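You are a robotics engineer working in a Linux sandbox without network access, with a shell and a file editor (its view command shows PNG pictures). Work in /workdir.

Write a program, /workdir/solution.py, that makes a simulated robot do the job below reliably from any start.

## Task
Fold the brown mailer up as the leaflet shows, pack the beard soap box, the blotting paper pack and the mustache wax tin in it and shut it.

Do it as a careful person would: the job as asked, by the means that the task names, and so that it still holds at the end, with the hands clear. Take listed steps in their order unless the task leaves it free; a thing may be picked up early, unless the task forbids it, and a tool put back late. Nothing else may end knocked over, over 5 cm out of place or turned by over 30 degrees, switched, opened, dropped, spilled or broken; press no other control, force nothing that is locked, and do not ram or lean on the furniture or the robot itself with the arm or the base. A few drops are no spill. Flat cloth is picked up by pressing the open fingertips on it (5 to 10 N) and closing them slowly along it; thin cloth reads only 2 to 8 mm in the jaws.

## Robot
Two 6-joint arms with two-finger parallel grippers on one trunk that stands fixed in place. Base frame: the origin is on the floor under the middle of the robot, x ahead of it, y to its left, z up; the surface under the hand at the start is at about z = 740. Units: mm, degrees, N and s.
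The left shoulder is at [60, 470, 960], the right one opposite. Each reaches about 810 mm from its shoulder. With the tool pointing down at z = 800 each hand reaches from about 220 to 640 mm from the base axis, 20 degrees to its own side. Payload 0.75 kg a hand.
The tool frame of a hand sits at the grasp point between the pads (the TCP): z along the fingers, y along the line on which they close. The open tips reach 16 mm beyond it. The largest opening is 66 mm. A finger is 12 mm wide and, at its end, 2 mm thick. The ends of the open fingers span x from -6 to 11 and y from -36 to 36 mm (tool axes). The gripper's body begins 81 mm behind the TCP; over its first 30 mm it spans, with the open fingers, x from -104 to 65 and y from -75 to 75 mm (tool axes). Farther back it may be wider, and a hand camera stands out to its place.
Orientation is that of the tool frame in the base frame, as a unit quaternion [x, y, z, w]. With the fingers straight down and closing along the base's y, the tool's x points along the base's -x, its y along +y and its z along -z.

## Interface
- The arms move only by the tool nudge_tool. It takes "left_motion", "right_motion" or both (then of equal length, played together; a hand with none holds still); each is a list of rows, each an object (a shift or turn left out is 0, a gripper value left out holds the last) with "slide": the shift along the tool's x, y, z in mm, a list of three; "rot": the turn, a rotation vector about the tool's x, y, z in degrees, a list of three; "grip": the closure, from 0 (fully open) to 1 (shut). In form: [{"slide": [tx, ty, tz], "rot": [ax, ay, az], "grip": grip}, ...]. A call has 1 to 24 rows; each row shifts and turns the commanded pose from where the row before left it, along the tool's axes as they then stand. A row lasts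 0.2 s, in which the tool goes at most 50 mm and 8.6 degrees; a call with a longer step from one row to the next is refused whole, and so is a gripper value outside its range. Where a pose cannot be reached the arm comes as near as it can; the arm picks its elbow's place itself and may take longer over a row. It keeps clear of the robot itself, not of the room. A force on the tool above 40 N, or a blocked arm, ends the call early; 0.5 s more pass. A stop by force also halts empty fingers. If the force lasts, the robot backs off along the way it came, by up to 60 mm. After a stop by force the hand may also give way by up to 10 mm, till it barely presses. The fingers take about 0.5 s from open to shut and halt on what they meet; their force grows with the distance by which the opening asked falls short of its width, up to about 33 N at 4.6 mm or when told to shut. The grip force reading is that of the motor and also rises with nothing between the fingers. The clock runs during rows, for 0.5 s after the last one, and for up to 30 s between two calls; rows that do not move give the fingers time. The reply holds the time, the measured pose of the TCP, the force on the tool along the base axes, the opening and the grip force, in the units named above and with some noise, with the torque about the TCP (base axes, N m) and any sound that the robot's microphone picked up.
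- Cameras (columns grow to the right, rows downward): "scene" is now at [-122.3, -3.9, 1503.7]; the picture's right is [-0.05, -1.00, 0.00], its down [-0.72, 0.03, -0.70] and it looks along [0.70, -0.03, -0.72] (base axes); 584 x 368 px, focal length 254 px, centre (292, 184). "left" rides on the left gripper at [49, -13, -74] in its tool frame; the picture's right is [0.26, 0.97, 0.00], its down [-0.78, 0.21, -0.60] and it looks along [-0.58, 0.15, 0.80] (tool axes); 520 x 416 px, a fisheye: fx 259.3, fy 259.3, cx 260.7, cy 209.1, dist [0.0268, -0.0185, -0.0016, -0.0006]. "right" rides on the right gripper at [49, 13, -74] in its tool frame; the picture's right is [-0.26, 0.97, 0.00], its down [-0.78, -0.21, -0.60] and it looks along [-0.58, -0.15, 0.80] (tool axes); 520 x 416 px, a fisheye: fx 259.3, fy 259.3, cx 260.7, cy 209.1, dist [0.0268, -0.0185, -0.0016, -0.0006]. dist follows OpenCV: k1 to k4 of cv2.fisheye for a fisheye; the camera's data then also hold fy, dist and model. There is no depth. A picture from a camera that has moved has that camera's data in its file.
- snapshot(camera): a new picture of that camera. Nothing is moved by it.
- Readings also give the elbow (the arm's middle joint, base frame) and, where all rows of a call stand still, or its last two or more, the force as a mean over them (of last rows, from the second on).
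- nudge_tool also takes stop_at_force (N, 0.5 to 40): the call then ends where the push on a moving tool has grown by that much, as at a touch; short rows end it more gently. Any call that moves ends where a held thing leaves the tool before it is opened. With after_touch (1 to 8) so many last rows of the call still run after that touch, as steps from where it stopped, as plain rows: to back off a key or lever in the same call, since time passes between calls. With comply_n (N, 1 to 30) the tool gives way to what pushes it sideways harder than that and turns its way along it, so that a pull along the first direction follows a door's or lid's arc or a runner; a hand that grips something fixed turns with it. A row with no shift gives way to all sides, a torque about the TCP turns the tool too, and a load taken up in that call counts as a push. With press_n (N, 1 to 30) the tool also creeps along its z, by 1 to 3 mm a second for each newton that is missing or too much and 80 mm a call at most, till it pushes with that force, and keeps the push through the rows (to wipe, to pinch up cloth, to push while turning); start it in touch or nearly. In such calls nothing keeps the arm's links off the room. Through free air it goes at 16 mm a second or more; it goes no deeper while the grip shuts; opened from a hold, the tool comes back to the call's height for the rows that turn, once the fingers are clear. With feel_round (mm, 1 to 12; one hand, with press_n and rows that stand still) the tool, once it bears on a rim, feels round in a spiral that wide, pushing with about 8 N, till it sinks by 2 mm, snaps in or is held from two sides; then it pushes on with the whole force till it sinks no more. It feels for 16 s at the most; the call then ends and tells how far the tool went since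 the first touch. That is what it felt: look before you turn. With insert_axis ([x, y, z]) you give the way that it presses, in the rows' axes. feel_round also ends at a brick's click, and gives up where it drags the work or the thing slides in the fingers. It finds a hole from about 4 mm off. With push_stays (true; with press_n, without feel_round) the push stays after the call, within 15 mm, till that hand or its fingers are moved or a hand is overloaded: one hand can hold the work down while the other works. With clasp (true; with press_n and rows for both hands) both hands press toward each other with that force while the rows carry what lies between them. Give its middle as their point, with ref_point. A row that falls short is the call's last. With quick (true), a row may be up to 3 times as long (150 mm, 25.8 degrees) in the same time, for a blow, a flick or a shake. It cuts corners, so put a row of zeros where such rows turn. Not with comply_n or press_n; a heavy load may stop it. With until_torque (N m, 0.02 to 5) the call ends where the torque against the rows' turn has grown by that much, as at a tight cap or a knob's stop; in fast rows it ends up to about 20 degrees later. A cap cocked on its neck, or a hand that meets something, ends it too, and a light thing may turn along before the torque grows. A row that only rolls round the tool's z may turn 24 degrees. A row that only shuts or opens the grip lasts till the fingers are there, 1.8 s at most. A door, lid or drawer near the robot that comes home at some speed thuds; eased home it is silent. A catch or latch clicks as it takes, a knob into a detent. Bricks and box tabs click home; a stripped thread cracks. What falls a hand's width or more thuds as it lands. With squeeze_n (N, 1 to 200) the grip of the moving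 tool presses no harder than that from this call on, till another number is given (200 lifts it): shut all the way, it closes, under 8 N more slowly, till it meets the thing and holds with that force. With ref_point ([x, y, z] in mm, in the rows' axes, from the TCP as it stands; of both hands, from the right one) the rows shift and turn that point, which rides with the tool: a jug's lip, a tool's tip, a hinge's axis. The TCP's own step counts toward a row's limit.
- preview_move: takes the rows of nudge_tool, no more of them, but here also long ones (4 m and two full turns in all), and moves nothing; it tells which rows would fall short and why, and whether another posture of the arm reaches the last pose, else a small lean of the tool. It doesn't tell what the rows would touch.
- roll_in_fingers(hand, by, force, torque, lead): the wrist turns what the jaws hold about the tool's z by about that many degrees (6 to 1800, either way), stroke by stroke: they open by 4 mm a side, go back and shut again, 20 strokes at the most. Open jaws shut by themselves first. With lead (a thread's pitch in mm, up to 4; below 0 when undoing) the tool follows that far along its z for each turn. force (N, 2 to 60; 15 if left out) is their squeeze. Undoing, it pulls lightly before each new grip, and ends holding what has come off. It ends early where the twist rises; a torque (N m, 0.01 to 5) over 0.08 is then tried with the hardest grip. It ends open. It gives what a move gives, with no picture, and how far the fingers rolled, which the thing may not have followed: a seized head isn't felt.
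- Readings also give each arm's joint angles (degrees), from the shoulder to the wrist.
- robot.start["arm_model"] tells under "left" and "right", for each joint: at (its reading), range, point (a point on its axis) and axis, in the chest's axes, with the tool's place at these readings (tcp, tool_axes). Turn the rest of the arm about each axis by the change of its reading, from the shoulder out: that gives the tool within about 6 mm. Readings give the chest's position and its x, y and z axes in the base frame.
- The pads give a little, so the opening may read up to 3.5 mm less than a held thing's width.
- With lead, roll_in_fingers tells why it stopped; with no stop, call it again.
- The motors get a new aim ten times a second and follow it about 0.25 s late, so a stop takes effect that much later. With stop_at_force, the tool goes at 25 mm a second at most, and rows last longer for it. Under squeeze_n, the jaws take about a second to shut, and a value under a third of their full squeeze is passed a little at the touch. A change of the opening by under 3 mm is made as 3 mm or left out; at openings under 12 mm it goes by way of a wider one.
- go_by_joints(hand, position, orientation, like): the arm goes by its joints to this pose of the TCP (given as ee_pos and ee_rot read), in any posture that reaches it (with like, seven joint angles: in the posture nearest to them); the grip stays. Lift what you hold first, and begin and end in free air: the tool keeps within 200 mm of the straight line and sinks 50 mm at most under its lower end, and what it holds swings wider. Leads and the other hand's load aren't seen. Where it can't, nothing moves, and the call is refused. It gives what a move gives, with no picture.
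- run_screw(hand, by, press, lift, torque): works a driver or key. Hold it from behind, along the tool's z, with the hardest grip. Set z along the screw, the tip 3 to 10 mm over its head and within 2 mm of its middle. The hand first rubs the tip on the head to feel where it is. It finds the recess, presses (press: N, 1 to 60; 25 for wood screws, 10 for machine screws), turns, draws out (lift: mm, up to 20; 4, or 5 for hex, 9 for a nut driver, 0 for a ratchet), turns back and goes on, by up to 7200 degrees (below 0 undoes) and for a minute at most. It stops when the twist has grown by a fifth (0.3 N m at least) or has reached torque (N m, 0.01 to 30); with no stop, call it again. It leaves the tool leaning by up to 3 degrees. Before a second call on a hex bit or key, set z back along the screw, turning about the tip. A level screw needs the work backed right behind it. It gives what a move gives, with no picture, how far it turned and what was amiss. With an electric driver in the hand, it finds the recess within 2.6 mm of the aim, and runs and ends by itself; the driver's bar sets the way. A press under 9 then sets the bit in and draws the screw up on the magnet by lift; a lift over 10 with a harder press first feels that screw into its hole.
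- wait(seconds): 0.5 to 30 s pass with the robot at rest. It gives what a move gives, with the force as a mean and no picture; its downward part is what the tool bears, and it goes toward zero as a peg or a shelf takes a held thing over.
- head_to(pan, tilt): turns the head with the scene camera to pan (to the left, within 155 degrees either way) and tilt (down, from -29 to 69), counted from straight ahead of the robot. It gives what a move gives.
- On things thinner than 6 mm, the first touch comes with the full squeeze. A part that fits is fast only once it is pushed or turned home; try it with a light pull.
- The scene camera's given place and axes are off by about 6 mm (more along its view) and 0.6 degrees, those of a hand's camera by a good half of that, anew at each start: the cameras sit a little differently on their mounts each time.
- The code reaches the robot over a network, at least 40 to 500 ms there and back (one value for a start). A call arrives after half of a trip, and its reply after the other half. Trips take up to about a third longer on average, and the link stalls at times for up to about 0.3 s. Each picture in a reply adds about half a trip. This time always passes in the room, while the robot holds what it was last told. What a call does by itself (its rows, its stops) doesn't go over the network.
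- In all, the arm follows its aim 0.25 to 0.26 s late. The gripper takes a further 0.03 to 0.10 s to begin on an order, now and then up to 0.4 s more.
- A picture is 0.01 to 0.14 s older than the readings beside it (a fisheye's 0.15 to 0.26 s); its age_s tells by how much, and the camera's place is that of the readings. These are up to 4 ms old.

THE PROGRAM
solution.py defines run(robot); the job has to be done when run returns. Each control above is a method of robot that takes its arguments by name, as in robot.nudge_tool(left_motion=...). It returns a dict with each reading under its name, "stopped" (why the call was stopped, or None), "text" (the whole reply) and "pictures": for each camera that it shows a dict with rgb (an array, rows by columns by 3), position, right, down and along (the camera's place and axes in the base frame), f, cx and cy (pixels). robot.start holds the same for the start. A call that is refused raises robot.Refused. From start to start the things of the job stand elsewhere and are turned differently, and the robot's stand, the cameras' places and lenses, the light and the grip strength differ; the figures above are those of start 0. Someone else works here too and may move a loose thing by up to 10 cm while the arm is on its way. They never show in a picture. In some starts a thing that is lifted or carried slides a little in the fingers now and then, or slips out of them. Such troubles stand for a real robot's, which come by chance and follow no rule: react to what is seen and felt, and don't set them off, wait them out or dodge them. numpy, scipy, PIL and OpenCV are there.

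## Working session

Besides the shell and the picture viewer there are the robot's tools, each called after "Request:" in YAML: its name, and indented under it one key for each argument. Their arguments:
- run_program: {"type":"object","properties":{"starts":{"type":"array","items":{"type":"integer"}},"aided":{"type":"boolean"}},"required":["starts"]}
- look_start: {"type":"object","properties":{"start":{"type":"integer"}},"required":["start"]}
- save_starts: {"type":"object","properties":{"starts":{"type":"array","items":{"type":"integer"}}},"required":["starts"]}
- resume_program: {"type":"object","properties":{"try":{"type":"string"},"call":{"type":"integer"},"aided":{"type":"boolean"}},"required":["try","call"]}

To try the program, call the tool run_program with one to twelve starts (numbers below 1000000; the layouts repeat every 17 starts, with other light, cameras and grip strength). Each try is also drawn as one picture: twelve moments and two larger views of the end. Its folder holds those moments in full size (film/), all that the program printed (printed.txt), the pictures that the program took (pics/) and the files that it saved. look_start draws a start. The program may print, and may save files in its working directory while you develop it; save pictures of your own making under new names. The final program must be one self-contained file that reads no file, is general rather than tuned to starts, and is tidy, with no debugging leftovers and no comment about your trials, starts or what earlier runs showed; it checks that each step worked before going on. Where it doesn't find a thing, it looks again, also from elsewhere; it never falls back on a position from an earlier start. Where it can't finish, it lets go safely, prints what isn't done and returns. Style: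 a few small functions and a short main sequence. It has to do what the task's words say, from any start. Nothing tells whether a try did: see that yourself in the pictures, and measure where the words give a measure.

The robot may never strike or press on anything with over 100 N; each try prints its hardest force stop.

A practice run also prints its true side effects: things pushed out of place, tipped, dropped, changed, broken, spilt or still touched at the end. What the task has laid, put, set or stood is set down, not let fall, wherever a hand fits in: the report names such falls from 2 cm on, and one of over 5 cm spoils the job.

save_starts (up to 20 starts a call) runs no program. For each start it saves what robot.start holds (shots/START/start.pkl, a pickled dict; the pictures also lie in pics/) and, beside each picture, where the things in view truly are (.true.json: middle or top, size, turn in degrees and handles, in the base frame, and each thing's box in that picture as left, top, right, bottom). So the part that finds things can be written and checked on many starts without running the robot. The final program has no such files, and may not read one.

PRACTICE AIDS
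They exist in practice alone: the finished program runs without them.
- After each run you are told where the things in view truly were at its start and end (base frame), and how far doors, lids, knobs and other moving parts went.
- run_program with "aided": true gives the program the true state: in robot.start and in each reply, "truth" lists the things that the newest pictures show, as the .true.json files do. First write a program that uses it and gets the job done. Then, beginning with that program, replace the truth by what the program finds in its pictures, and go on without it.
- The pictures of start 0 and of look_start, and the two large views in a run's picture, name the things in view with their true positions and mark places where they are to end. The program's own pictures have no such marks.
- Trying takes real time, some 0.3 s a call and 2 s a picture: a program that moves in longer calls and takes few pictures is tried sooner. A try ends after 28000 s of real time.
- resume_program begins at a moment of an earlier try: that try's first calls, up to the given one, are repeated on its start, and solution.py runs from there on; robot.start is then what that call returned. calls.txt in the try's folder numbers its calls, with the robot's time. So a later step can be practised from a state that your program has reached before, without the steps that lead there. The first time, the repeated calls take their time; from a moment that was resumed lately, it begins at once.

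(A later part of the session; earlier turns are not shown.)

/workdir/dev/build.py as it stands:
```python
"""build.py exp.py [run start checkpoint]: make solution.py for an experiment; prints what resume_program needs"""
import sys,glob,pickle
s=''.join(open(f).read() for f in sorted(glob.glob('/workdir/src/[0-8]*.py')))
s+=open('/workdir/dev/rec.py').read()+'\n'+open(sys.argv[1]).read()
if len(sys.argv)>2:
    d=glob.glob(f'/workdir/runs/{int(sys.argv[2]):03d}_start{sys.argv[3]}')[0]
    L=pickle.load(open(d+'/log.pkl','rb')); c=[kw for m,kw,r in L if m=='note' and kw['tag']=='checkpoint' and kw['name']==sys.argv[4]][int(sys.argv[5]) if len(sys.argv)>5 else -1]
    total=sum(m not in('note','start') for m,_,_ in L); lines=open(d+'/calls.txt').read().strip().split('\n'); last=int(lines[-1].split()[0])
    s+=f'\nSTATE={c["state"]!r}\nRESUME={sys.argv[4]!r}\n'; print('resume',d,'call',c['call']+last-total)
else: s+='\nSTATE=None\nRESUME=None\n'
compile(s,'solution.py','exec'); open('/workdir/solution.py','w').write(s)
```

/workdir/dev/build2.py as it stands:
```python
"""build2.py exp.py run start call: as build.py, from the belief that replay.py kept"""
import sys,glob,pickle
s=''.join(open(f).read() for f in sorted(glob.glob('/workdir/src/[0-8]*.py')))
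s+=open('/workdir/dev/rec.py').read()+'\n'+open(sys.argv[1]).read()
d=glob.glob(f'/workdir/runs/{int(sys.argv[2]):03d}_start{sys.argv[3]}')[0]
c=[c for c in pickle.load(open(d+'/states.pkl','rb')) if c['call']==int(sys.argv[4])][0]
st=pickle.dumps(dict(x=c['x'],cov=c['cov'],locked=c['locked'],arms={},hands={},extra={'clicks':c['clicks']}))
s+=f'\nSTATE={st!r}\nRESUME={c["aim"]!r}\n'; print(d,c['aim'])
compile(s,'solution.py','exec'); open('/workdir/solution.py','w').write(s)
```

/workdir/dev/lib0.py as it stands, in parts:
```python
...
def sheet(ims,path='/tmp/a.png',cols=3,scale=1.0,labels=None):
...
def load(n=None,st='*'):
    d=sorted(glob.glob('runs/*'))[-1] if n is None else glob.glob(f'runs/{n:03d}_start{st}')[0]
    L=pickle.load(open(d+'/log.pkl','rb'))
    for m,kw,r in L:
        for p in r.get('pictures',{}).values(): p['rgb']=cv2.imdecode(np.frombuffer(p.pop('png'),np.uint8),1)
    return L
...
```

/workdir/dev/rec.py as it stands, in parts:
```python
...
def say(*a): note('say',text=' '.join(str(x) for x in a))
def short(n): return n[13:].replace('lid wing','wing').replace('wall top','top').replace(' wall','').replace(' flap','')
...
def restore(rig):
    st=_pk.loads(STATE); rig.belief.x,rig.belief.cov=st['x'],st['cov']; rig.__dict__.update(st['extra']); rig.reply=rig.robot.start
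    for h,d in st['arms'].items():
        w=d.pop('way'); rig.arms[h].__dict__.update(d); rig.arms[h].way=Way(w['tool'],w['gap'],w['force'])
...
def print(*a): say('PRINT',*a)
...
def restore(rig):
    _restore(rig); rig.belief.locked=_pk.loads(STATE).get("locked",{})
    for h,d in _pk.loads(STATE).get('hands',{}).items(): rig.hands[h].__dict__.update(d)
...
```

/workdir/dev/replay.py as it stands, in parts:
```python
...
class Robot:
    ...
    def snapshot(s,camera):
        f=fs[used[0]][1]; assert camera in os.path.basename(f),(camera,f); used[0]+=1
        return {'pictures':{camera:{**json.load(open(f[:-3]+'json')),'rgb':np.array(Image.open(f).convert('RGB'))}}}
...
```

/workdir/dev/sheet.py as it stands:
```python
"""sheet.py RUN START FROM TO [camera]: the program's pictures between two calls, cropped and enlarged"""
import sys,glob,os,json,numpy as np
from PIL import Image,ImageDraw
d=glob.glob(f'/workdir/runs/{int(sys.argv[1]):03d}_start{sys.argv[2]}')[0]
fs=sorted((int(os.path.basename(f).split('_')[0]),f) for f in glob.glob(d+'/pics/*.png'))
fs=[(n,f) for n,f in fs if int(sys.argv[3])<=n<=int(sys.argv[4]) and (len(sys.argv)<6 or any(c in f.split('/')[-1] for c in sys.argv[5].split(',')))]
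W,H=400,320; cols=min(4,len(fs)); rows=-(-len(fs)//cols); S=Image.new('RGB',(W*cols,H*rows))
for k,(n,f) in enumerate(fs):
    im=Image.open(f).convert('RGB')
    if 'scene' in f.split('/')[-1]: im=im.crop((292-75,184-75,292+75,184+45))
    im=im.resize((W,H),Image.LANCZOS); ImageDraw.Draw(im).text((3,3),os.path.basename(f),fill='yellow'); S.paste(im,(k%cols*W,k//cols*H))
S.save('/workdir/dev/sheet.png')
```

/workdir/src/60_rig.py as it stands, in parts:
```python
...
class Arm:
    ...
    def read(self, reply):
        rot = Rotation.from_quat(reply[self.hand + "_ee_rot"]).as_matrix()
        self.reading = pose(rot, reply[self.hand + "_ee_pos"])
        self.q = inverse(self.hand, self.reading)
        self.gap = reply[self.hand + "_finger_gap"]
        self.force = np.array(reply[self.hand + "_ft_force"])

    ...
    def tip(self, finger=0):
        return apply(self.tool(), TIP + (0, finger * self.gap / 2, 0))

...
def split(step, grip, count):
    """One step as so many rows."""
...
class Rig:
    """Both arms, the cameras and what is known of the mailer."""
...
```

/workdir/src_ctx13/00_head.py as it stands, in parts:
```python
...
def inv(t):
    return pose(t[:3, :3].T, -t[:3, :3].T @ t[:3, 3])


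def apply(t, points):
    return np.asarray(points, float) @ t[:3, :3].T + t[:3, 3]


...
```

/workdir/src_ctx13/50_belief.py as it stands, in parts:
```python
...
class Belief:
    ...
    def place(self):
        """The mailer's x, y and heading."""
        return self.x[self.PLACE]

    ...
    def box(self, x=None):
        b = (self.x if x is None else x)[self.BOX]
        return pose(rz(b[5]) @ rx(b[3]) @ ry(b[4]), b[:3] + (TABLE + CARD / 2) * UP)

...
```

View /workdir/dev/sheet.png

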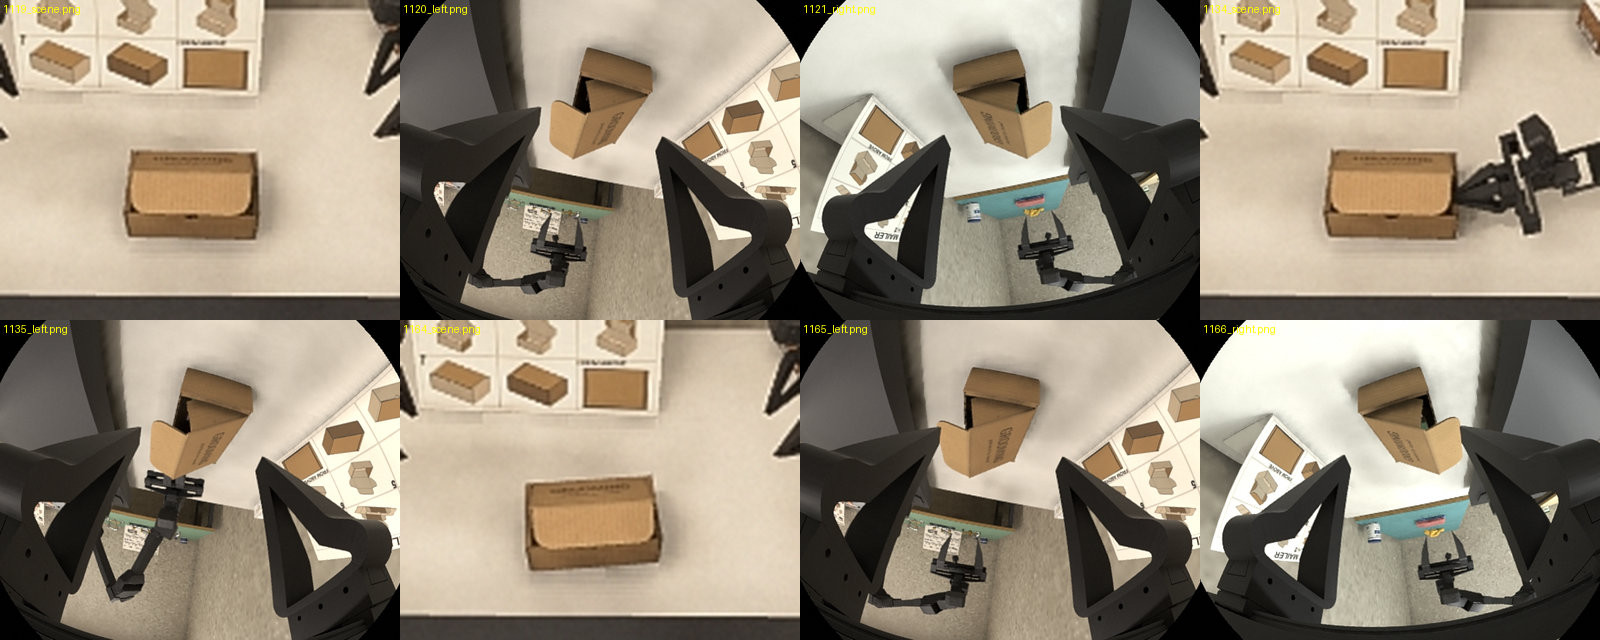

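```bash
cd /workdir && cat > dev/e28.py <<'E'
def main(robot):
    rig=Rig(robot); restore(rig); left,right=rig.hands.values()
    for c in 'scene','right','left':
        r=robot.snapshot(camera=c)
        say(c,*[f"{short(t['name'])} {t['now']:.0f}" for t in r.get('truth') or [] if 'now' in t],[ (t['centre'],t['yaw']) for t in r.get('truth') if t['name'] in('brown mailer','brown mailer front wall')])
    say(left.tip(1),left.tip(-1),left.arm.gap,left.arm.force,rig.belief.place())
E
python3 dev/build2.py dev/e28.py 64 105 1028
```

```text
/workdir/runs/064_start105 fold the right wing
```

Request:
resume_program:
  try: "064_start105"
  call: 1057
  aided: true

```text
start 105: the program ran to its end; ended at 1744 s after 1 calls; force stops 0; side effects: worder box lid is still touched; worder box flap is still touched; mustache wax tin was let fall 2 cm into its place; picture: runs/066_start105/film.png
truly, at the start (base frame, mm): brown mailer middle [262.0, 170.0, 741.0], turned -58.0 degrees; beard soap box middle [298.0, 400.0, 750.0], turned 59.0 degrees; brown mailer inside top [265.0, 172.0, 743.0], turned -58.0 degrees; blotting paper pack middle [432.0, 460.0, 749.0], turned 112.0 degrees; mustache wax tin middle [362.0, -213.0, 749.0], turned -57.0 degrees; brown mailer right front ear middle [249.0, 26.0, 741.0], turned to -0.0 degrees (shut 90.0, open 0.0); brown mailer right wall top middle [346.0, 34.0, 741.0], turned to 0.0 degrees (shut 90.0, open 0.0); brown mailer right outer wall middle [328.0, 63.0, 741.0], turned to -0.0 degrees (shut 90.0, open 0.0); brown mailer right inner wall middle [364.0, 5.0, 741.0], turned to 0.0 degrees (shut 90.0, open 0.0); brown mailer right back ear middle [396.0, 118.0, 741.0], turned to 0.0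 degrees (shut 90.0, open 0.0); brown mailer front wall middle [187.0, 123.0, 741.0], turned to 0.0 degrees (shut 90.0, open 0.0); brown mailer left lid wing middle [354.0, 351.0, 741.0], turned to 0.0 degrees (shut 90.0, open 0.0); brown mailer back wall middle [337.0, 216.0, 741.0], turned to -0.0 degrees (shut 90.0, open 0.0); brown mailer left back ear middle [274.0, 313.0, 741.0], turned to 0.0 degrees (shut 90.0, open 0.0); brown mailer right lid wing middle [466.0, 173.0, 741.0], turned to 0.0 degrees (shut 90.0, open 0.0); brown mailer lid middle [410.0, 262.0, 741.0], turned to -0.0 degrees (shut 90.0, open 0.0)
truly, at the end (base frame, mm): brown mailer middle [369.0, 11.0, 741.0], turned -91.0 degrees; beard soap box middle [367.0, 61.0, 753.0], turned 1.0 degrees; brown mailer inside top [373.0, 11.0, 743.0], turned -91.0 degrees; blotting paper pack middle [367.0, 9.0, 752.0], turned -2.0 degrees; mustache wax tin middle [382.0, -41.0, 752.0], turned -19.0 degrees; brown mailer tuck flap middle [323.0, 12.0, 832.0], turned to 103.4 degrees (shut 90.0, open 0.0); brown mailer lid middle [379.0, 11.0, 832.0], turned to 60.9 degrees (shut 90.0, open 0.0); brown mailer left lid wing middle [369.0, 93.0, 812.0], turned to 91.4 degrees (shut 90.0, open 0.0); brown mailer left wall top middle [371.0, 101.0, 805.0], turned to 90.1 degrees (shut 90.0, open 0.0); brown mailer front wall middle [313.0, 13.0, 773.0], turned to 90.4 degrees (shut 90.0, open 0.0); brown mailer left outer wall middle [371.0, 105.0, 773.0], turned to 89.6 degrees (shut 90.0, open 0.0); brown mailer back wall middle [426.0, 10.0, 773.0], turned to 89.4 degrees (shut 90.0, open 0.0); brown mailer right lid wing middle [365.0, -69.0, 812.0], turned to 94.0 degrees (shut 90.0, open 0.0);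 brown mailer right wall top middle [367.0, -79.0, 804.0], turned to 93.3 degrees (shut 90.0, open 0.0); brown mailer right inner wall middle [367.0, -75.0, 773.0], turned to 86.0 degrees (shut 90.0, open 0.0); brown mailer right outer wall middle [367.0, -82.0, 773.0], turned to 89.6 degrees (shut 90.0, open 0.0)
truly, parts that move: brown mailer right front ear turns from 90 (shut) to 0 (open) degrees: -0 at the start, -0 to -0 on the way, -0 at the end; brown mailer right wall top turns from 90 (shut) to 0 (open) degrees: 0 at the start, 0 to 93.5 on the way, 93.3 at the end; brown mailer right outer wall turns from 90 (shut) to 0 (open) degrees: -0 at the start, -0 to 90.4 on the way, 89.6 at the end; brown mailer right inner wall turns from 90 (shut) to 0 (open) degrees: 0 at the start, 0 to 86 on the way, 86 at the end; brown mailer right back ear turns from 90 (shut) to 0 (open) degrees: 0 at the start, 0 to 0 on the way, 0 at the end; brown mailer front wall turns from 90 (shut) to 0 (open) degrees: 0 at the start, 0 to 90.4 on the way, 90.4 at the end; brown mailer left lid wing turns from 90 (shut) to 0 (open) degrees: 0 at the start, 0 to 91.5 on the way, 91.4 at the end; brown mailer back wall turns from 90 (shut) to 0 (open) degrees: -0 at the start, -0 to 91.2 on the way, 89.4 at the end
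```

```bash
cd /workdir; dev/ss 66 105; python3 dev/sheet.py 66 105 0 5000
```

```text
/workdir/runs/066_start105
[0] ERR ['main:1922'] KeyError('yaw')
```

```bash
cd /workdir && cat > dev/e28.py <<'E'
def main(robot):
    rig=Rig(robot); restore(rig); left,right=rig.hands.values()
    B=inv(rig.belief.box())
    say(apply(B,left.arm.tip(1)),apply(B,left.arm.tip(-1)),left.arm.gap,left.arm.force,right.arm.force,rig.belief.place())
    for c in 'right','left': robot.snapshot(camera=c)
E
python3 dev/build2.py dev/e28.py 64 105 1028
```

```text
/workdir/runs/064_start105 fold the right wing
```

Request:
resume_program:
  try: "064_start105"
  call: 1055
  aided: true

```text
start 105: the program ran to its end; ended at 1741 s after 2 calls; force stops 0; side effects: worder box lid is still touched; worder box flap is still touched; mustache wax tin was let fall 2 cm into its place; picture: runs/067_start105/film.png
truly, at the start (base frame, mm): brown mailer middle [262.0, 170.0, 741.0], turned -58.0 degrees; beard soap box middle [298.0, 400.0, 750.0], turned 59.0 degrees; brown mailer inside top [265.0, 172.0, 743.0], turned -58.0 degrees; blotting paper pack middle [432.0, 460.0, 749.0], turned 112.0 degrees; mustache wax tin middle [362.0, -213.0, 749.0], turned -57.0 degrees; brown mailer right front ear middle [249.0, 26.0, 741.0], turned to -0.0 degrees (shut 90.0, open 0.0); brown mailer right wall top middle [346.0, 34.0, 741.0], turned to 0.0 degrees (shut 90.0, open 0.0); brown mailer right outer wall middle [328.0, 63.0, 741.0], turned to -0.0 degrees (shut 90.0, open 0.0); brown mailer right inner wall middle [364.0, 5.0, 741.0], turned to 0.0 degrees (shut 90.0, open 0.0); brown mailer right back ear middle [396.0, 118.0, 741.0], turned to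 0.0 degrees (shut 90.0, open 0.0); brown mailer front wall middle [187.0, 123.0, 741.0], turned to 0.0 degrees (shut 90.0, open 0.0); brown mailer left lid wing middle [354.0, 351.0, 741.0], turned to 0.0 degrees (shut 90.0, open 0.0); brown mailer back wall middle [337.0, 216.0, 741.0], turned to -0.0 degrees (shut 90.0, open 0.0); brown mailer left back ear middle [274.0, 313.0, 741.0], turned to 0.0 degrees (shut 90.0, open 0.0); brown mailer right lid wing middle [466.0, 173.0, 741.0], turned to 0.0 degrees (shut 90.0, open 0.0); brown mailer lid middle [410.0, 262.0, 741.0], turned to -0.0 degrees (shut 90.0, open 0.0)
truly, at the end (base frame, mm): brown mailer middle [365.0, 11.0, 741.0], turned -91.0 degrees; beard soap box middle [363.0, 60.0, 753.0], turned 1.0 degrees; brown mailer inside top [369.0, 11.0, 743.0], turned -91.0 degrees; blotting paper pack middle [363.0, 8.0, 752.0], turned -1.0 degrees; mustache wax tin middle [378.0, -40.0, 752.0], turned -19.0 degrees; brown mailer tuck flap middle [332.0, 12.0, 856.0], turned to 112.7 degrees (shut 90.0, open 0.0); brown mailer lid middle [381.0, 11.0, 843.0], turned to 44.0 degrees (shut 90.0, open 0.0); brown mailer left wall top middle [367.0, 101.0, 805.0], turned to 90.2 degrees (shut 90.0, open 0.0); brown mailer left inner wall middle [367.0, 98.0, 773.0], turned to 89.1 degrees (shut 90.0, open 0.0); brown mailer front wall middle [308.0, 12.0, 773.0], turned to 89.9 degrees (shut 90.0, open 0.0); brown mailer left outer wall middle [367.0, 105.0, 773.0], turned to 89.6 degrees (shut 90.0, open 0.0); brown mailer back wall middle [421.0, 10.0, 773.0], turned to 91.2 degrees (shut 90.0, open 0.0); brown mailer right lid wing middle [363.0, -69.0, 827.0], turned to 94.1 degrees (shut 90.0, open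 0.0); brown mailer right wall top middle [363.0, -79.0, 804.0], turned to 93.5 degrees (shut 90.0, open 0.0); brown mailer right inner wall middle [363.0, -75.0, 773.0], turned to 85.9 degrees (shut 90.0, open 0.0); brown mailer right outer wall middle [363.0, -82.0, 773.0], turned to 89.6 degrees (shut 90.0, open 0.0)
truly, parts that move: brown mailer right front ear turns from 90 (shut) to 0 (open) degrees: -0 at the start, -0 to -0 on the way, -0 at the end; brown mailer right wall top turns from 90 (shut) to 0 (open) degrees: 0 at the start, 0 to 93.5 on the way, 93.5 at the end; brown mailer right outer wall turns from 90 (shut) to 0 (open) degrees: -0 at the start, -0 to 90.4 on the way, 89.6 at the end; brown mailer right inner wall turns from 90 (shut) to 0 (open) degrees: 0 at the start, 0 to 85.9 on the way, 85.9 at the end; brown mailer right back ear turns from 90 (shut) to 0 (open) degrees: 0 at the start, 0 to 0 on the way, 0 at the end; brown mailer front wall turns from 90 (shut) to 0 (open) degrees: 0 at the start, 0 to 89.9 on the way, 89.9 at the end; brown mailer left lid wing turns from 90 (shut) to 0 (open) degrees: 0 at the start, 0 to 91.5 on the way, 91.4 at the end; brown mailer back wall turns from 90 (shut) to 0 (open) degrees: -0 at the start, -0 to 91.2 on the way, 91.2 at the end
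```

Request:
resume_program:
  try: "064_start105"
  call: 1056
  aided: true

```text
start 105: the program ran to its end; ended at 1743 s after 2 calls; force stops 0; side effects: worder box lid is still touched; worder box flap is still touched; mustache wax tin was let fall 2 cm into its place; picture: runs/068_start105/film.png
truly, at the start (base frame, mm): brown mailer middle [262.0, 170.0, 741.0], turned -58.0 degrees; beard soap box middle [298.0, 400.0, 750.0], turned 59.0 degrees; brown mailer inside top [265.0, 172.0, 743.0], turned -58.0 degrees; blotting paper pack middle [432.0, 460.0, 749.0], turned 112.0 degrees; mustache wax tin middle [362.0, -213.0, 749.0], turned -57.0 degrees; brown mailer right front ear middle [249.0, 26.0, 741.0], turned to -0.0 degrees (shut 90.0, open 0.0); brown mailer right wall top middle [346.0, 34.0, 741.0], turned to 0.0 degrees (shut 90.0, open 0.0); brown mailer right outer wall middle [328.0, 63.0, 741.0], turned to -0.0 degrees (shut 90.0, open 0.0); brown mailer right inner wall middle [364.0, 5.0, 741.0], turned to 0.0 degrees (shut 90.0, open 0.0); brown mailer right back ear middle [396.0, 118.0, 741.0], turned to 0.0 degrees (shut 90.0, open 0.0); brown mailer front wall middle [187.0, 123.0, 741.0], turned to 0.0 degrees (shut 90.0, open 0.0); brown mailer left lid wing middle [354.0, 351.0, 741.0], turned to 0.0 degrees (shut 90.0, open 0.0); brown mailer back wall middle [337.0, 216.0, 741.0], turned to -0.0 degrees (shut 90.0, open 0.0); brown mailer left back ear middle [274.0, 313.0, 741.0], turned to 0.0 degrees (shut 90.0, open 0.0); brown mailer right lid wing middle [466.0, 173.0, 741.0], turned to 0.0 degrees (shut 90.0, open 0.0); brown mailer lid middle [410.0, 262.0, 741.0], turned to -0.0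 degrees (shut 90.0, open 0.0)
truly, at the end (base frame, mm): brown mailer middle [368.0, 11.0, 741.0], turned -91.0 degrees; brown mailer tuck flap middle [325.0, 12.0, 838.0], turned to 109.8 degrees (shut 90.0, open 0.0); brown mailer lid middle [377.0, 11.0, 835.0], turned to 55.2 degrees (shut 90.0, open 0.0); brown mailer left wall top middle [369.0, 101.0, 805.0], turned to 90.2 degrees (shut 90.0, open 0.0); brown mailer front wall middle [311.0, 12.0, 773.0], turned to 89.9 degrees (shut 90.0, open 0.0); brown mailer left outer wall middle [369.0, 105.0, 773.0], turned to 89.6 degrees (shut 90.0, open 0.0); brown mailer back wall middle [424.0, 10.0, 773.0], turned to 91.2 degrees (shut 90.0, open 0.0); brown mailer right lid wing middle [363.0, -69.0, 816.0], turned to 94.0 degrees (shut 90.0, open 0.0); brown mailer right wall top middle [366.0, -79.0, 804.0], turned to 93.5 degrees (shut 90.0, open 0.0); brown mailer right inner wall middle [366.0, -75.0, 773.0], turned to 85.9 degrees (shut 90.0, open 0.0); brown mailer right front ear middle [335.0, -79.0, 772.0], turned to 89.5 degrees (shut 90.0, open 0.0); brown mailer right outer wall middle [366.0, -82.0, 773.0], turned to 89.6 degrees (shut 90.0, open 0.0); leaflet middle [707.0, 108.0, 873.0], turned -92.0 degrees
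truly, parts that move: brown mailer right front ear turns from 90 (shut) to 0 (open) degrees: -0 at the start, -0 to 89.5 on the way, 89.5 at the end; brown mailer right wall top turns from 90 (shut) to 0 (open) degrees: 0 at the start, 0 to 93.5 on the way, 93.5 at the end; brown mailer right outer wall turns from 90 (shut) to 0 (open) degrees: -0 at the start, -0 to 89.6 on the way, 89.6 at the end; brown mailer right inner wall turns from 90 (shut) to 0 (open) degrees: 0 at the start, 0 to 85.9 on the way, 85.9 at the end; brown mailer right back ear turns from 90 (shut) to 0 (open) degrees: 0 at the start, 0 to 0 on the way, 0 at the end; brown mailer front wall turns from 90 (shut) to 0 (open) degrees: 0 at the start, 0 to 89.9 on the way, 89.9 at the end; brown mailer left lid wing turns from 90 (shut) to 0 (open) degrees: 0 at the start, 0 to 0 on the way, 0 at the end; brown mailer back wall turns from 90 (shut) to 0 (open) degrees: -0 at the start, -0 to 91.2 on the way, 91.2 at the end
```

```bash
cd /workdir; dev/ss 67 105; dev/ss 68 105; python3 dev/sheet.py 68 105 0 5000
```

```text
/workdir/runs/067_start105
[-1] [-36.8  30.8 109.6] [  7.4  30.9 114.4] 44.5 [ 0.5 -3.   3.7] [0.1 0.6 0.3] [366.1  10.7  -1.7]
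/workdir/runs/068_start105
[-1] [-41.6  30.2  95.1] [  4.   31.  102.4] 46.2 [-1.3 -1.3  5.3] [0.1 0.6 0.3] [366.1  10.7  -1.7]
```

```bash
cd /workdir && for s in 102 103 104 105 106 107 108 109 110 111 112 113; do python3 - $s <<'E'
import sys,glob,os
d=f'/workdir/runs/064_start{sys.argv[1]}'
fs=sorted((int(os.path.basename(f).split('_')[0]),os.path.basename(f)) for f in glob.glob(d+'/pics/*.png'))[3:]
L=[l.split() for l in open(d+'/calls.txt')]; snaps=[k for k,l in enumerate(L) if l[3]=='snapshot']
out=[]
for i,k in enumerate(snaps[:-1]):
    if k>780 and 'scene' not in fs[i][1] and snaps[i+1]-k>10 and snaps[i-1]<k-3 and 'scene' not in fs[i-1][1] and snaps[i-2]==snaps[i-1]-2:
        out.append(f"{fs[i][1]} call {k+1}: "+' '.join(f'{float(L[j][1])-float(L[j-1][1]):.1f}' for j in range(k+1,snaps[i+1])))
print(sys.argv[1],out[-1] if out else None)
E
done
```

```text
102 970_right.png call 920: 1.7 1.7 1.3 1.2 1.0 1.0 0.9 1.0 1.0 1.0 1.2 1.8 1.9 1.0 1.7 5.6 1.1
103 968_right.png call 918: 1.7 1.7 1.1 1.0 1.1 1.1 0.9 1.0 1.4 1.7 1.8 0.9 1.5 5.5 0.9
104 951_right.png call 900: 1.4 1.6 1.0 1.0 1.0 1.0 0.8 0.8 1.8 1.6 1.6 0.9 1.4 5.4 0.9
105 958_right.png call 908: 1.5 1.6 1.1 1.0 1.1 1.0 0.9 0.8 1.4 1.6 1.7 0.8 1.5 5.4 0.9
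106 1118_right.png call 1063: 1.9 1.8 1.3 1.3 1.2 1.2 1.1 1.1 1.0 1.1 1.1 1.1 1.0 1.2 1.0 1.0 1.6 1.8 2.1 1.0 1.7 3.5 3.4 1.1
107 1005_right.png call 955: 1.5 1.7 1.1 1.0 1.0 0.8 1.0 1.4 1.6 1.6 0.9 1.4 5.4 0.8
108 943_right.png call 891: 1.6 1.6 1.1 1.1 1.1 1.1 0.9 0.9 1.7 1.7 1.7 0.9 1.5 5.5 0.9
109 926_right.png call 874: 1.5 1.6 1.0 1.1 1.0 1.0 0.8 0.9 1.0 1.7 1.7 0.8 1.5 3.2 3.2 0.9
110 1008_right.png call 960: 1.4 1.5 1.0 1.2 1.0 1.0 0.7 0.8 2.1 1.6 1.6 0.8 1.3 5.4 0.8
111 941_right.png call 889: 1.5 1.6 1.1 0.8 0.9 0.8 0.8 0.8 0.9 0.8 1.1 1.6 1.9 0.8 1.4 5.5 0.9
112 952_right.png call 898: 1.6 1.6 1.1 1.1 0.8 0.9 1.3 1.7 1.7 0.8 1.5 5.6 0.9
113 964_right.png call 912: 1.4 1.6 1.0 1.0 1.0 1.0 0.7 0.8 1.3 1.6 1.6 0.8 1.4 5.4 0.8
```

```bash
cd /workdir && for s in 56 58 64 65 66 67 68 69 70 72 76; do dev/ss 61 $s | grep -a 'down' | grep -av shares | sed "s/^/$s /" | cut -c1-110; done | sort -k4,4 -s
```

```text
56 [95] down beard soap box [-0.2 -0.9  7.3] 41.1 [-0.6  0.7  6. ]
58 [104] down beard soap box [ 1.2 -0.8  4.3] 41.0 [-1.6  1.8  4.2]
64 [16] down beard soap box [-2.6  1.2 -0.6] 41.0 [-2.3  1.1  6.2]
64 [106] down beard soap box [0.1 1.2 5.5] 41.0 [0.1 1.3 4. ]
65 [15] down beard soap box [ 1.4 -0.3 -1.4] 41.0 [-3.8  1.6  4.3]
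65 [106] down beard soap box [ 1.5 -1.4  3.1] 41.0 [-2.4  3.8  5. ]
66 [107] down beard soap box [ 1.4 -1.9  4.7] 40.9 [-2.1  3.3  4. ]
67 [92] down beard soap box [-0.5  2.   4.2] 41.1 [-0.5 -0.1  5.5]
68 [104] down beard soap box [ 2.5 -1.8  4.1] 41.0 [-1.2  2.   3.2]
69 [15] down beard soap box [-1.9  1.5  0.4] 41.0 [-2.1 -0.6  7. ]
69 [92] down beard soap box [0.4 3.8 5.6] 41.0 [-1.2  0.   6.1]
70 [109] down beard soap box [0.4 0.4 7.6] 40.9 [-0.7  1.7  5.2]
72 [27] down beard soap box [ 3.4 -1.4  1.3] 40.9 [-2.5  0.3  4.6]
72 [116] down beard soap box [ 0.4 -4.1  6.3] 41.3 [-1.  -0.4  5.5]
76 [97] down beard soap box [ 2.7 -3.4  5.4] 41.0 [-1.4  1.7  4.1]
56 [16] down blotting paper pack [-2.9  0.9 -0.3] 36.0 [-1.  -0.6  9.6]
56 [103] down blotting paper pack [ 1.7 -2.4 -2.8] 36.0 [-1.4  3.1  4.7]
58 [15] down blotting paper pack [-2.9  0.5  0.3] 36.4 [-1.1  0.8  5.3]
58 [112] down blotting paper pack [-2.5 -0.1  1.6] 36.4 [-1.2  0.1  4. ]
64 [115] down blotting paper pack [ 1.8 -3.8  0.9] 36.2 [-2.   2.4  4.7]
65 [19] down blotting paper pack [ 2.4 -2.1 -1.7] 36.5 [-2.1 -0.3  5.2]
65 [114] down blotting paper pack [ 0.6 -3.9 -1.5] 36.5 [-1.3  2.4  4.6]
66 [15] down blotting paper pack [ 2.6 -1.6 -1.8] 36.1 [-1.8 -0.5  4.6]
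66 [121] down blotting paper pack [ 0.4 -1.3  1.3] 36.1 [-0.2 -1.1  4.5]
67 [15] down blotting paper pack [ 1.1 -1.5  0.1] 36.4 [-1.2  0.4  3.8]
67 [100] down blotting paper pack [ 2.5 -3.  -1.6] 36.4 [-1.9  2.   6.2]
68 [25] down blotting paper pack [4.1 0.8 1.6] 36.4 [-1.6  1.7  6.8]
68 [124] down blotting paper pack [ 1.4 -3.3 -1.3] 36.4 [-2.5  2.7  5.1]
69 [100] down blotting paper pack [ 1.5 -2.2 -1.3] 36.2 [-2.5  3.6  4.7]
70 [15] down blotting paper pack [ 2.6 -0.2 -3. ] 36.1 [-3.2  1.5  7.3]
70 [128] down blotting paper pack [ 1.3 -2.3  2.3] 36.1 [-3.2  3.9  4.5]
72 [124] down blotting paper pack [ 0.8 -5.4 -1.6] 36.4 [-3.1  3.6  5.8]
76 [15] down blotting paper pack [ 3.7 -0.7  2.3] 36.4 [-4.4  0.5  5.9]
76 [106] down blotting paper pack [ 1.7 -2.7 -1.4] 36.4 [-1.6  3.   5.3]
56 [20] down mustache wax tin [ 3.5  3.4 -1.2] 39.8 [-2.7 -0.5  7.4]
56 [118] down mustache wax tin [ 1.4  0.6 13.9] 40.1 [-4.5 -3.3 21.4]
58 [19] down mustache wax tin [-3.  -1.7 -2.3] 40.1 [-2.7  0.1  6. ]
58 [120] down mustache wax tin [ 2.7  3.  10.5] 39.8 [-2.9 -5.8  8.2]
64 [20] down mustache wax tin [-1.8 -1.  -2.5] 39.4 [-2.4  0.   5.8]
64 [123] down mustache wax tin [ 3.1  6.6 17. ] 40.2 [-5.2 -3.6 20.1]
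65 [23] down mustache wax tin [3.4 2.6 1.1] 40.5 [-2.3 -1.7  4.4]
65 [122] down mustache wax tin [ 2.7  3.  12.6] 39.7 [-3.6 -7.3 10.9]
66 [19] down mustache wax tin [-1.9 -1.5 -1.3] 39.8 [-2.3 -0.2  6.2]
66 [129] down mustache wax tin [ 1.5 -0.2 11.2] 39.9 [-2.2 -1.9  7.4]
67 [19] down mustache wax tin [-2.5  0.6  0.8] 39.9 [-0.8 -0.7  2.9]
67 [108] down mustache wax tin [ 2.5  6.8 18.9] 39.9 [-9.4 -9.8 27.1]
68 [30] down mustache wax tin [ 1.8  2.1 -2.1] 39.6 [-3.3 -1.5  8.1]
68 [132] down mustache wax tin [ 2.   0.9 12. ] 39.6 [-4.5 -6.6 10.1]
69 [19] down mustache wax tin [-2.  -0.9 -2.6] 39.4 [-1.9  0.2  4.3]
69 [108] down mustache wax tin [ 2.5  2.8 14.6] 39.3 [-4.9 -6.2 16. ]
70 [31] down mustache wax tin [ 3.5  1.9 -2.8] 39.8 [-0.4  0.3  3.6]
70 [139] down mustache wax tin [ 2.   2.2 10.6] 40.0 [-4.  -5.2  8.5]
72 [32] down mustache wax tin [-1.  -1.1 -0.4] 39.9 [0.8 0.2 4.5]
72 [132] down mustache wax tin [ 2.4  2.5 15.1] 40.2 [-3.6 -5.5 17.6]
76 [20] down mustache wax tin [3.2 1.4 0.3] 40.0 [-2.1 -0.5  8.3]
76 [121] down mustache wax tin [ 1.2  2.6 15. ] 40.0 [-3.7 -2.6 21.1]
```

```bash
cd /workdir && python3 - <<'E'
import pickle,glob,cv2,numpy as np
ims=[]
for s in 67,64:
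    L=pickle.load(open(f'runs/061_start{s}/log.pkl','rb'))
    k=[i for i,(m,kw,r) in enumerate(L) if m=='note' and kw.get('text','').startswith('down must')][-1]
    j=max(i for i in range(k) if L[i][0]=='nudge_tool'); r=L[j][2]
    print(list(r['pictures']),r['right_ft_force'],r['right_torque'],[(t['name'][:9],t['centre'],t.get('yaw'),t.get('tilt')) for t in r.get('truth') or [] if 'now' not in t])
    for i in range(j-14,j+1):
        if L[i][0]=='nudge_tool': print('  ',L[i][2]['right_ee_pos'],L[i][2]['right_ft_force'],L[i][2]['right_torque'])
    row=[]
    for c,p in r['pictures'].items():
        im=cv2.imdecode(np.frombuffer(p['png'],np.uint8),1)[...,::-1]
        if c=='scene': im=im[184-90:184+40,292-80:292+80]
        row.append(cv2.resize(im,(520,416),interpolation=cv2.INTER_CUBIC))
    if row: ims.append(np.hstack(row))
if ims: cv2.imwrite('dev/sheet.png',np.vstack(ims))
E
```

```text
Traceback (most recent call last):
  File "<stdin>", line 7, in <module>
KeyError: 'centre'
```

```bash
cd /workdir && python3 - <<'E'
import pickle,glob,cv2,numpy as np
ims=[]
for s in 67,64:
    L=pickle.load(open(f'runs/061_start{s}/log.pkl','rb'))
    k=[i for i,(m,kw,r) in enumerate(L) if m=='note' and kw.get('text','').startswith('down must')][-1]
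    j=max(i for i in range(k) if L[i][0]=='nudge_tool'); r=L[j][2]
    print(list(r['pictures']),r['right_ft_force'],r['right_torque'],[(t['name'][:9],t['centre'],t.get('yaw'),t.get('tilt')) for t in r.get('truth') or [] if 'now' not in t and 'centre' in t])
    for i in range(j-14,j+1):
        if L[i][0]=='nudge_tool': print('  ',L[i][2]['right_ee_pos'],L[i][2]['right_ft_force'],L[i][2]['right_torque'])
    row=[]
    for c,p in r['pictures'].items():
        im=cv2.imdecode(np.frombuffer(p['png'],np.uint8),1)[...,::-1]
        if c=='scene': im=im[184-90:184+40,292-80:292+80]
        row.append(cv2.resize(im,(520,416),interpolation=cv2.INTER_CUBIC))
    if row: ims.append(np.hstack(row))
if ims: cv2.imwrite('dev/sheet.png',np.vstack(ims))
E
```

```text
[] [-9.4, -9.8, 27.1] [0.31, -0.03, 0.1] [('brown mai', [363.0, 21.0, 741.0], -90.0, 0), ('beard soa', [364.0, 70.0, 753.0], -179.0, 0), ('blotting ', [362.0, 17.0, 752.0], 1.0, 0), ('mustache ', [376.0, -20.0, 772.0], 10.0, 16)]
   [356.1, -7.6, 813.0] [-2.3, -4.3, 0.9] [0.03, 0.02, 0.02]
   [359.7, -20.2, 778.9] [-3.3, -0.8, 11.6] [0.05, 0.08, 0.01]
   [360.2, -20.0, 778.5] [-3.4, -1.8, 17.7] [0.12, 0.07, 0.03]
   [360.4, -19.6, 778.4] [-4.8, -5.1, 16.8] [0.15, -0.02, 0.06]
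   [361.2, -19.1, 778.4] [-5.6, -4.2, 21.5] [0.17, -0.03, 0.06]
   [363.2, -17.7, 778.1] [-8.3, -9.9, 24.8] [0.36, 0.02, 0.13]
   [363.8, -16.9, 778.1] [-9.4, -9.8, 27.1] [0.31, -0.03, 0.1]
[] [-5.2, -3.6, 20.1] [0.27, 0.1, 0.02] [('brown mai', [361.0, 11.0, 741.0], -90.0, 0), ('beard soa', [362.0, 60.0, 753.0], 2.0, 0), ('blotting ', [360.0, 9.0, 752.0], 179.0, 0), ('mustache ', [376.0, -32.0, 771.0], 155.0, 15)]
   [365.4, -17.0, 819.1] [-2.1, -5.0, 0.3] [0.07, -0.01, 0.02]
   [367.8, -30.3, 780.7] [-2.5, -0.8, 13.9] [0.17, 0.09, -0.02]
   [368.3, -30.0, 780.5] [-4.7, -2.4, 16.4] [0.18, 0.06, 0.06]
   [369.0, -29.5, 780.4] [-4.7, -4.8, 13.5] [0.25, 0.02, 0.08]
   [369.4, -29.2, 780.4] [-4.6, -5.3, 16.2] [0.35, 0.05, 0.12]
   [372.2, -26.9, 780.3] [-5.1, -3.3, 19.1] [0.28, 0.08, 0.06]
   [372.6, -26.6, 780.3] [-5.2, -3.6, 20.1] [0.27, 0.1, 0.02]
```

```bash
cd /workdir && python3 - <<'E'
import pickle,glob,numpy as np
exec(open('src/00_head.py').read())
np.set_printoptions(precision=1,suppress=True,linewidth=150)
R=[]
for d in sorted(glob.glob('runs/061_start*')):
    L=pickle.load(open(d+'/log.pkl','rb')); row=[]
    for lab,n in (('pack the beard soap box','beard soap box'),('pack the blotting paper pack','blotting paper pack'),('pack the mustache wax tin','beard soap box'),('pack the mustache wax tin','blotting paper pack'),('pack the mustache wax tin','mustache wax tin')):
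        st=[kw for m,kw,r in L if m=='note' and kw['tag']=='state' and kw['label']==lab]
        if not st: break
        t=st[-1]['things'][n]; row+=list(apply(inv(st[-1]['box']),t['centre'])[:2])
        if len(row)<=4: pass
    if row: R.append(row); print(d[-2:],np.array(row),[kw['text'][5:] for m,kw,r in L if m=='note' and kw.get('text','').startswith('lies')][-3:])
print(np.mean(R,0),np.std(R,0))
E
```

```text
56 [  5.6  46.8  -5.1  -4.9   5.8  47.9  -3.   -1.9  17.1 -54.3] ['beard [ 4.5 47.1]', 'blott [-3.9 -3. ]', 'musta [ 14.9 -53.2]']
58 [  3.8  47.9  -8.   -1.    3.   51.   -7.    5.   15.  -49. ] ['beard [ 1.7 51. ]', 'blott [-7.1  5.4]', 'musta [ 14.1 -49.2]']
64 [  1.  48.  -4.  -3.   1.  49.   1.   2.  17. -50.] ['beard [-0.3 49. ]', 'blott [0.8 1.5]', 'musta [ 15.6 -49.4]']
65 [  4.  50.  -6.  -3.   4.  50.  -5.   3.  14. -49.] ['beard [ 2.1 48.9]', 'blott [-6.3  2.2]', 'musta [ 12.6 -49.4]']
66 [  2.6  46.2  -4.8  -2.3   3.4  50.2  -3.9  -1.2  14.8 -53.3] ['beard [ 1.2 48.8]', 'blott [-4.7 -0.2]', 'musta [ 14.  -52.7]']
67 [  0.8  47.   -3.   -5.    1.   48.    0.   -4.   12.  -51. ] ['beard [ 0.2 47.6]', 'blott [-0.1 -6. ]', 'musta [ 10.8 -51.1]']
68 [  4.  46.  -5.  -4.   5.  50.  -3.   0.  12. -51.] ['beard [ 3.3 50.5]', 'blott [-2.4 -2. ]', 'musta [ 11.8 -49.8]']
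69 [  2.5  49.9  -4.3  -3.7   2.6  50.9  -1.9   1.1  16.7 -48.3] ['beard [ 1.3 50. ]', 'blott [-2.3  0. ]', 'musta [ 15.5 -48. ]']
70 [  4.9  48.9  -7.   -1.9   4.9  49.9  -3.9   4.1  17.2 -47.3] ['beard [ 4.  49.3]', 'blott [-5.   0.1]', 'musta [ 15.9 -47.4]']
72 [  4.4  44.8  -6.3  -4.7   3.5  47.9  -5.    0.3  12.4 -49.7] ['beard [ 2.9 49.3]', 'blott [-5.2 -1.6]', 'musta [ 12.3 -49.1]']
76 [  3.8  45.9  -5.1  -2.9   4.9  49.9  -3.   -0.9  21.1 -52.4] ['beard [ 3.4 50. ]', 'blott [-2.8 -2.5]', 'musta [ 19.7 -52.4]']
[  3.4  47.4  -5.3  -3.3   3.5  49.5  -3.2   0.7  15.4 -50.5] [1.4 1.6 1.4 1.2 1.5 1.1 2.2 2.6 2.6 2.1]
```

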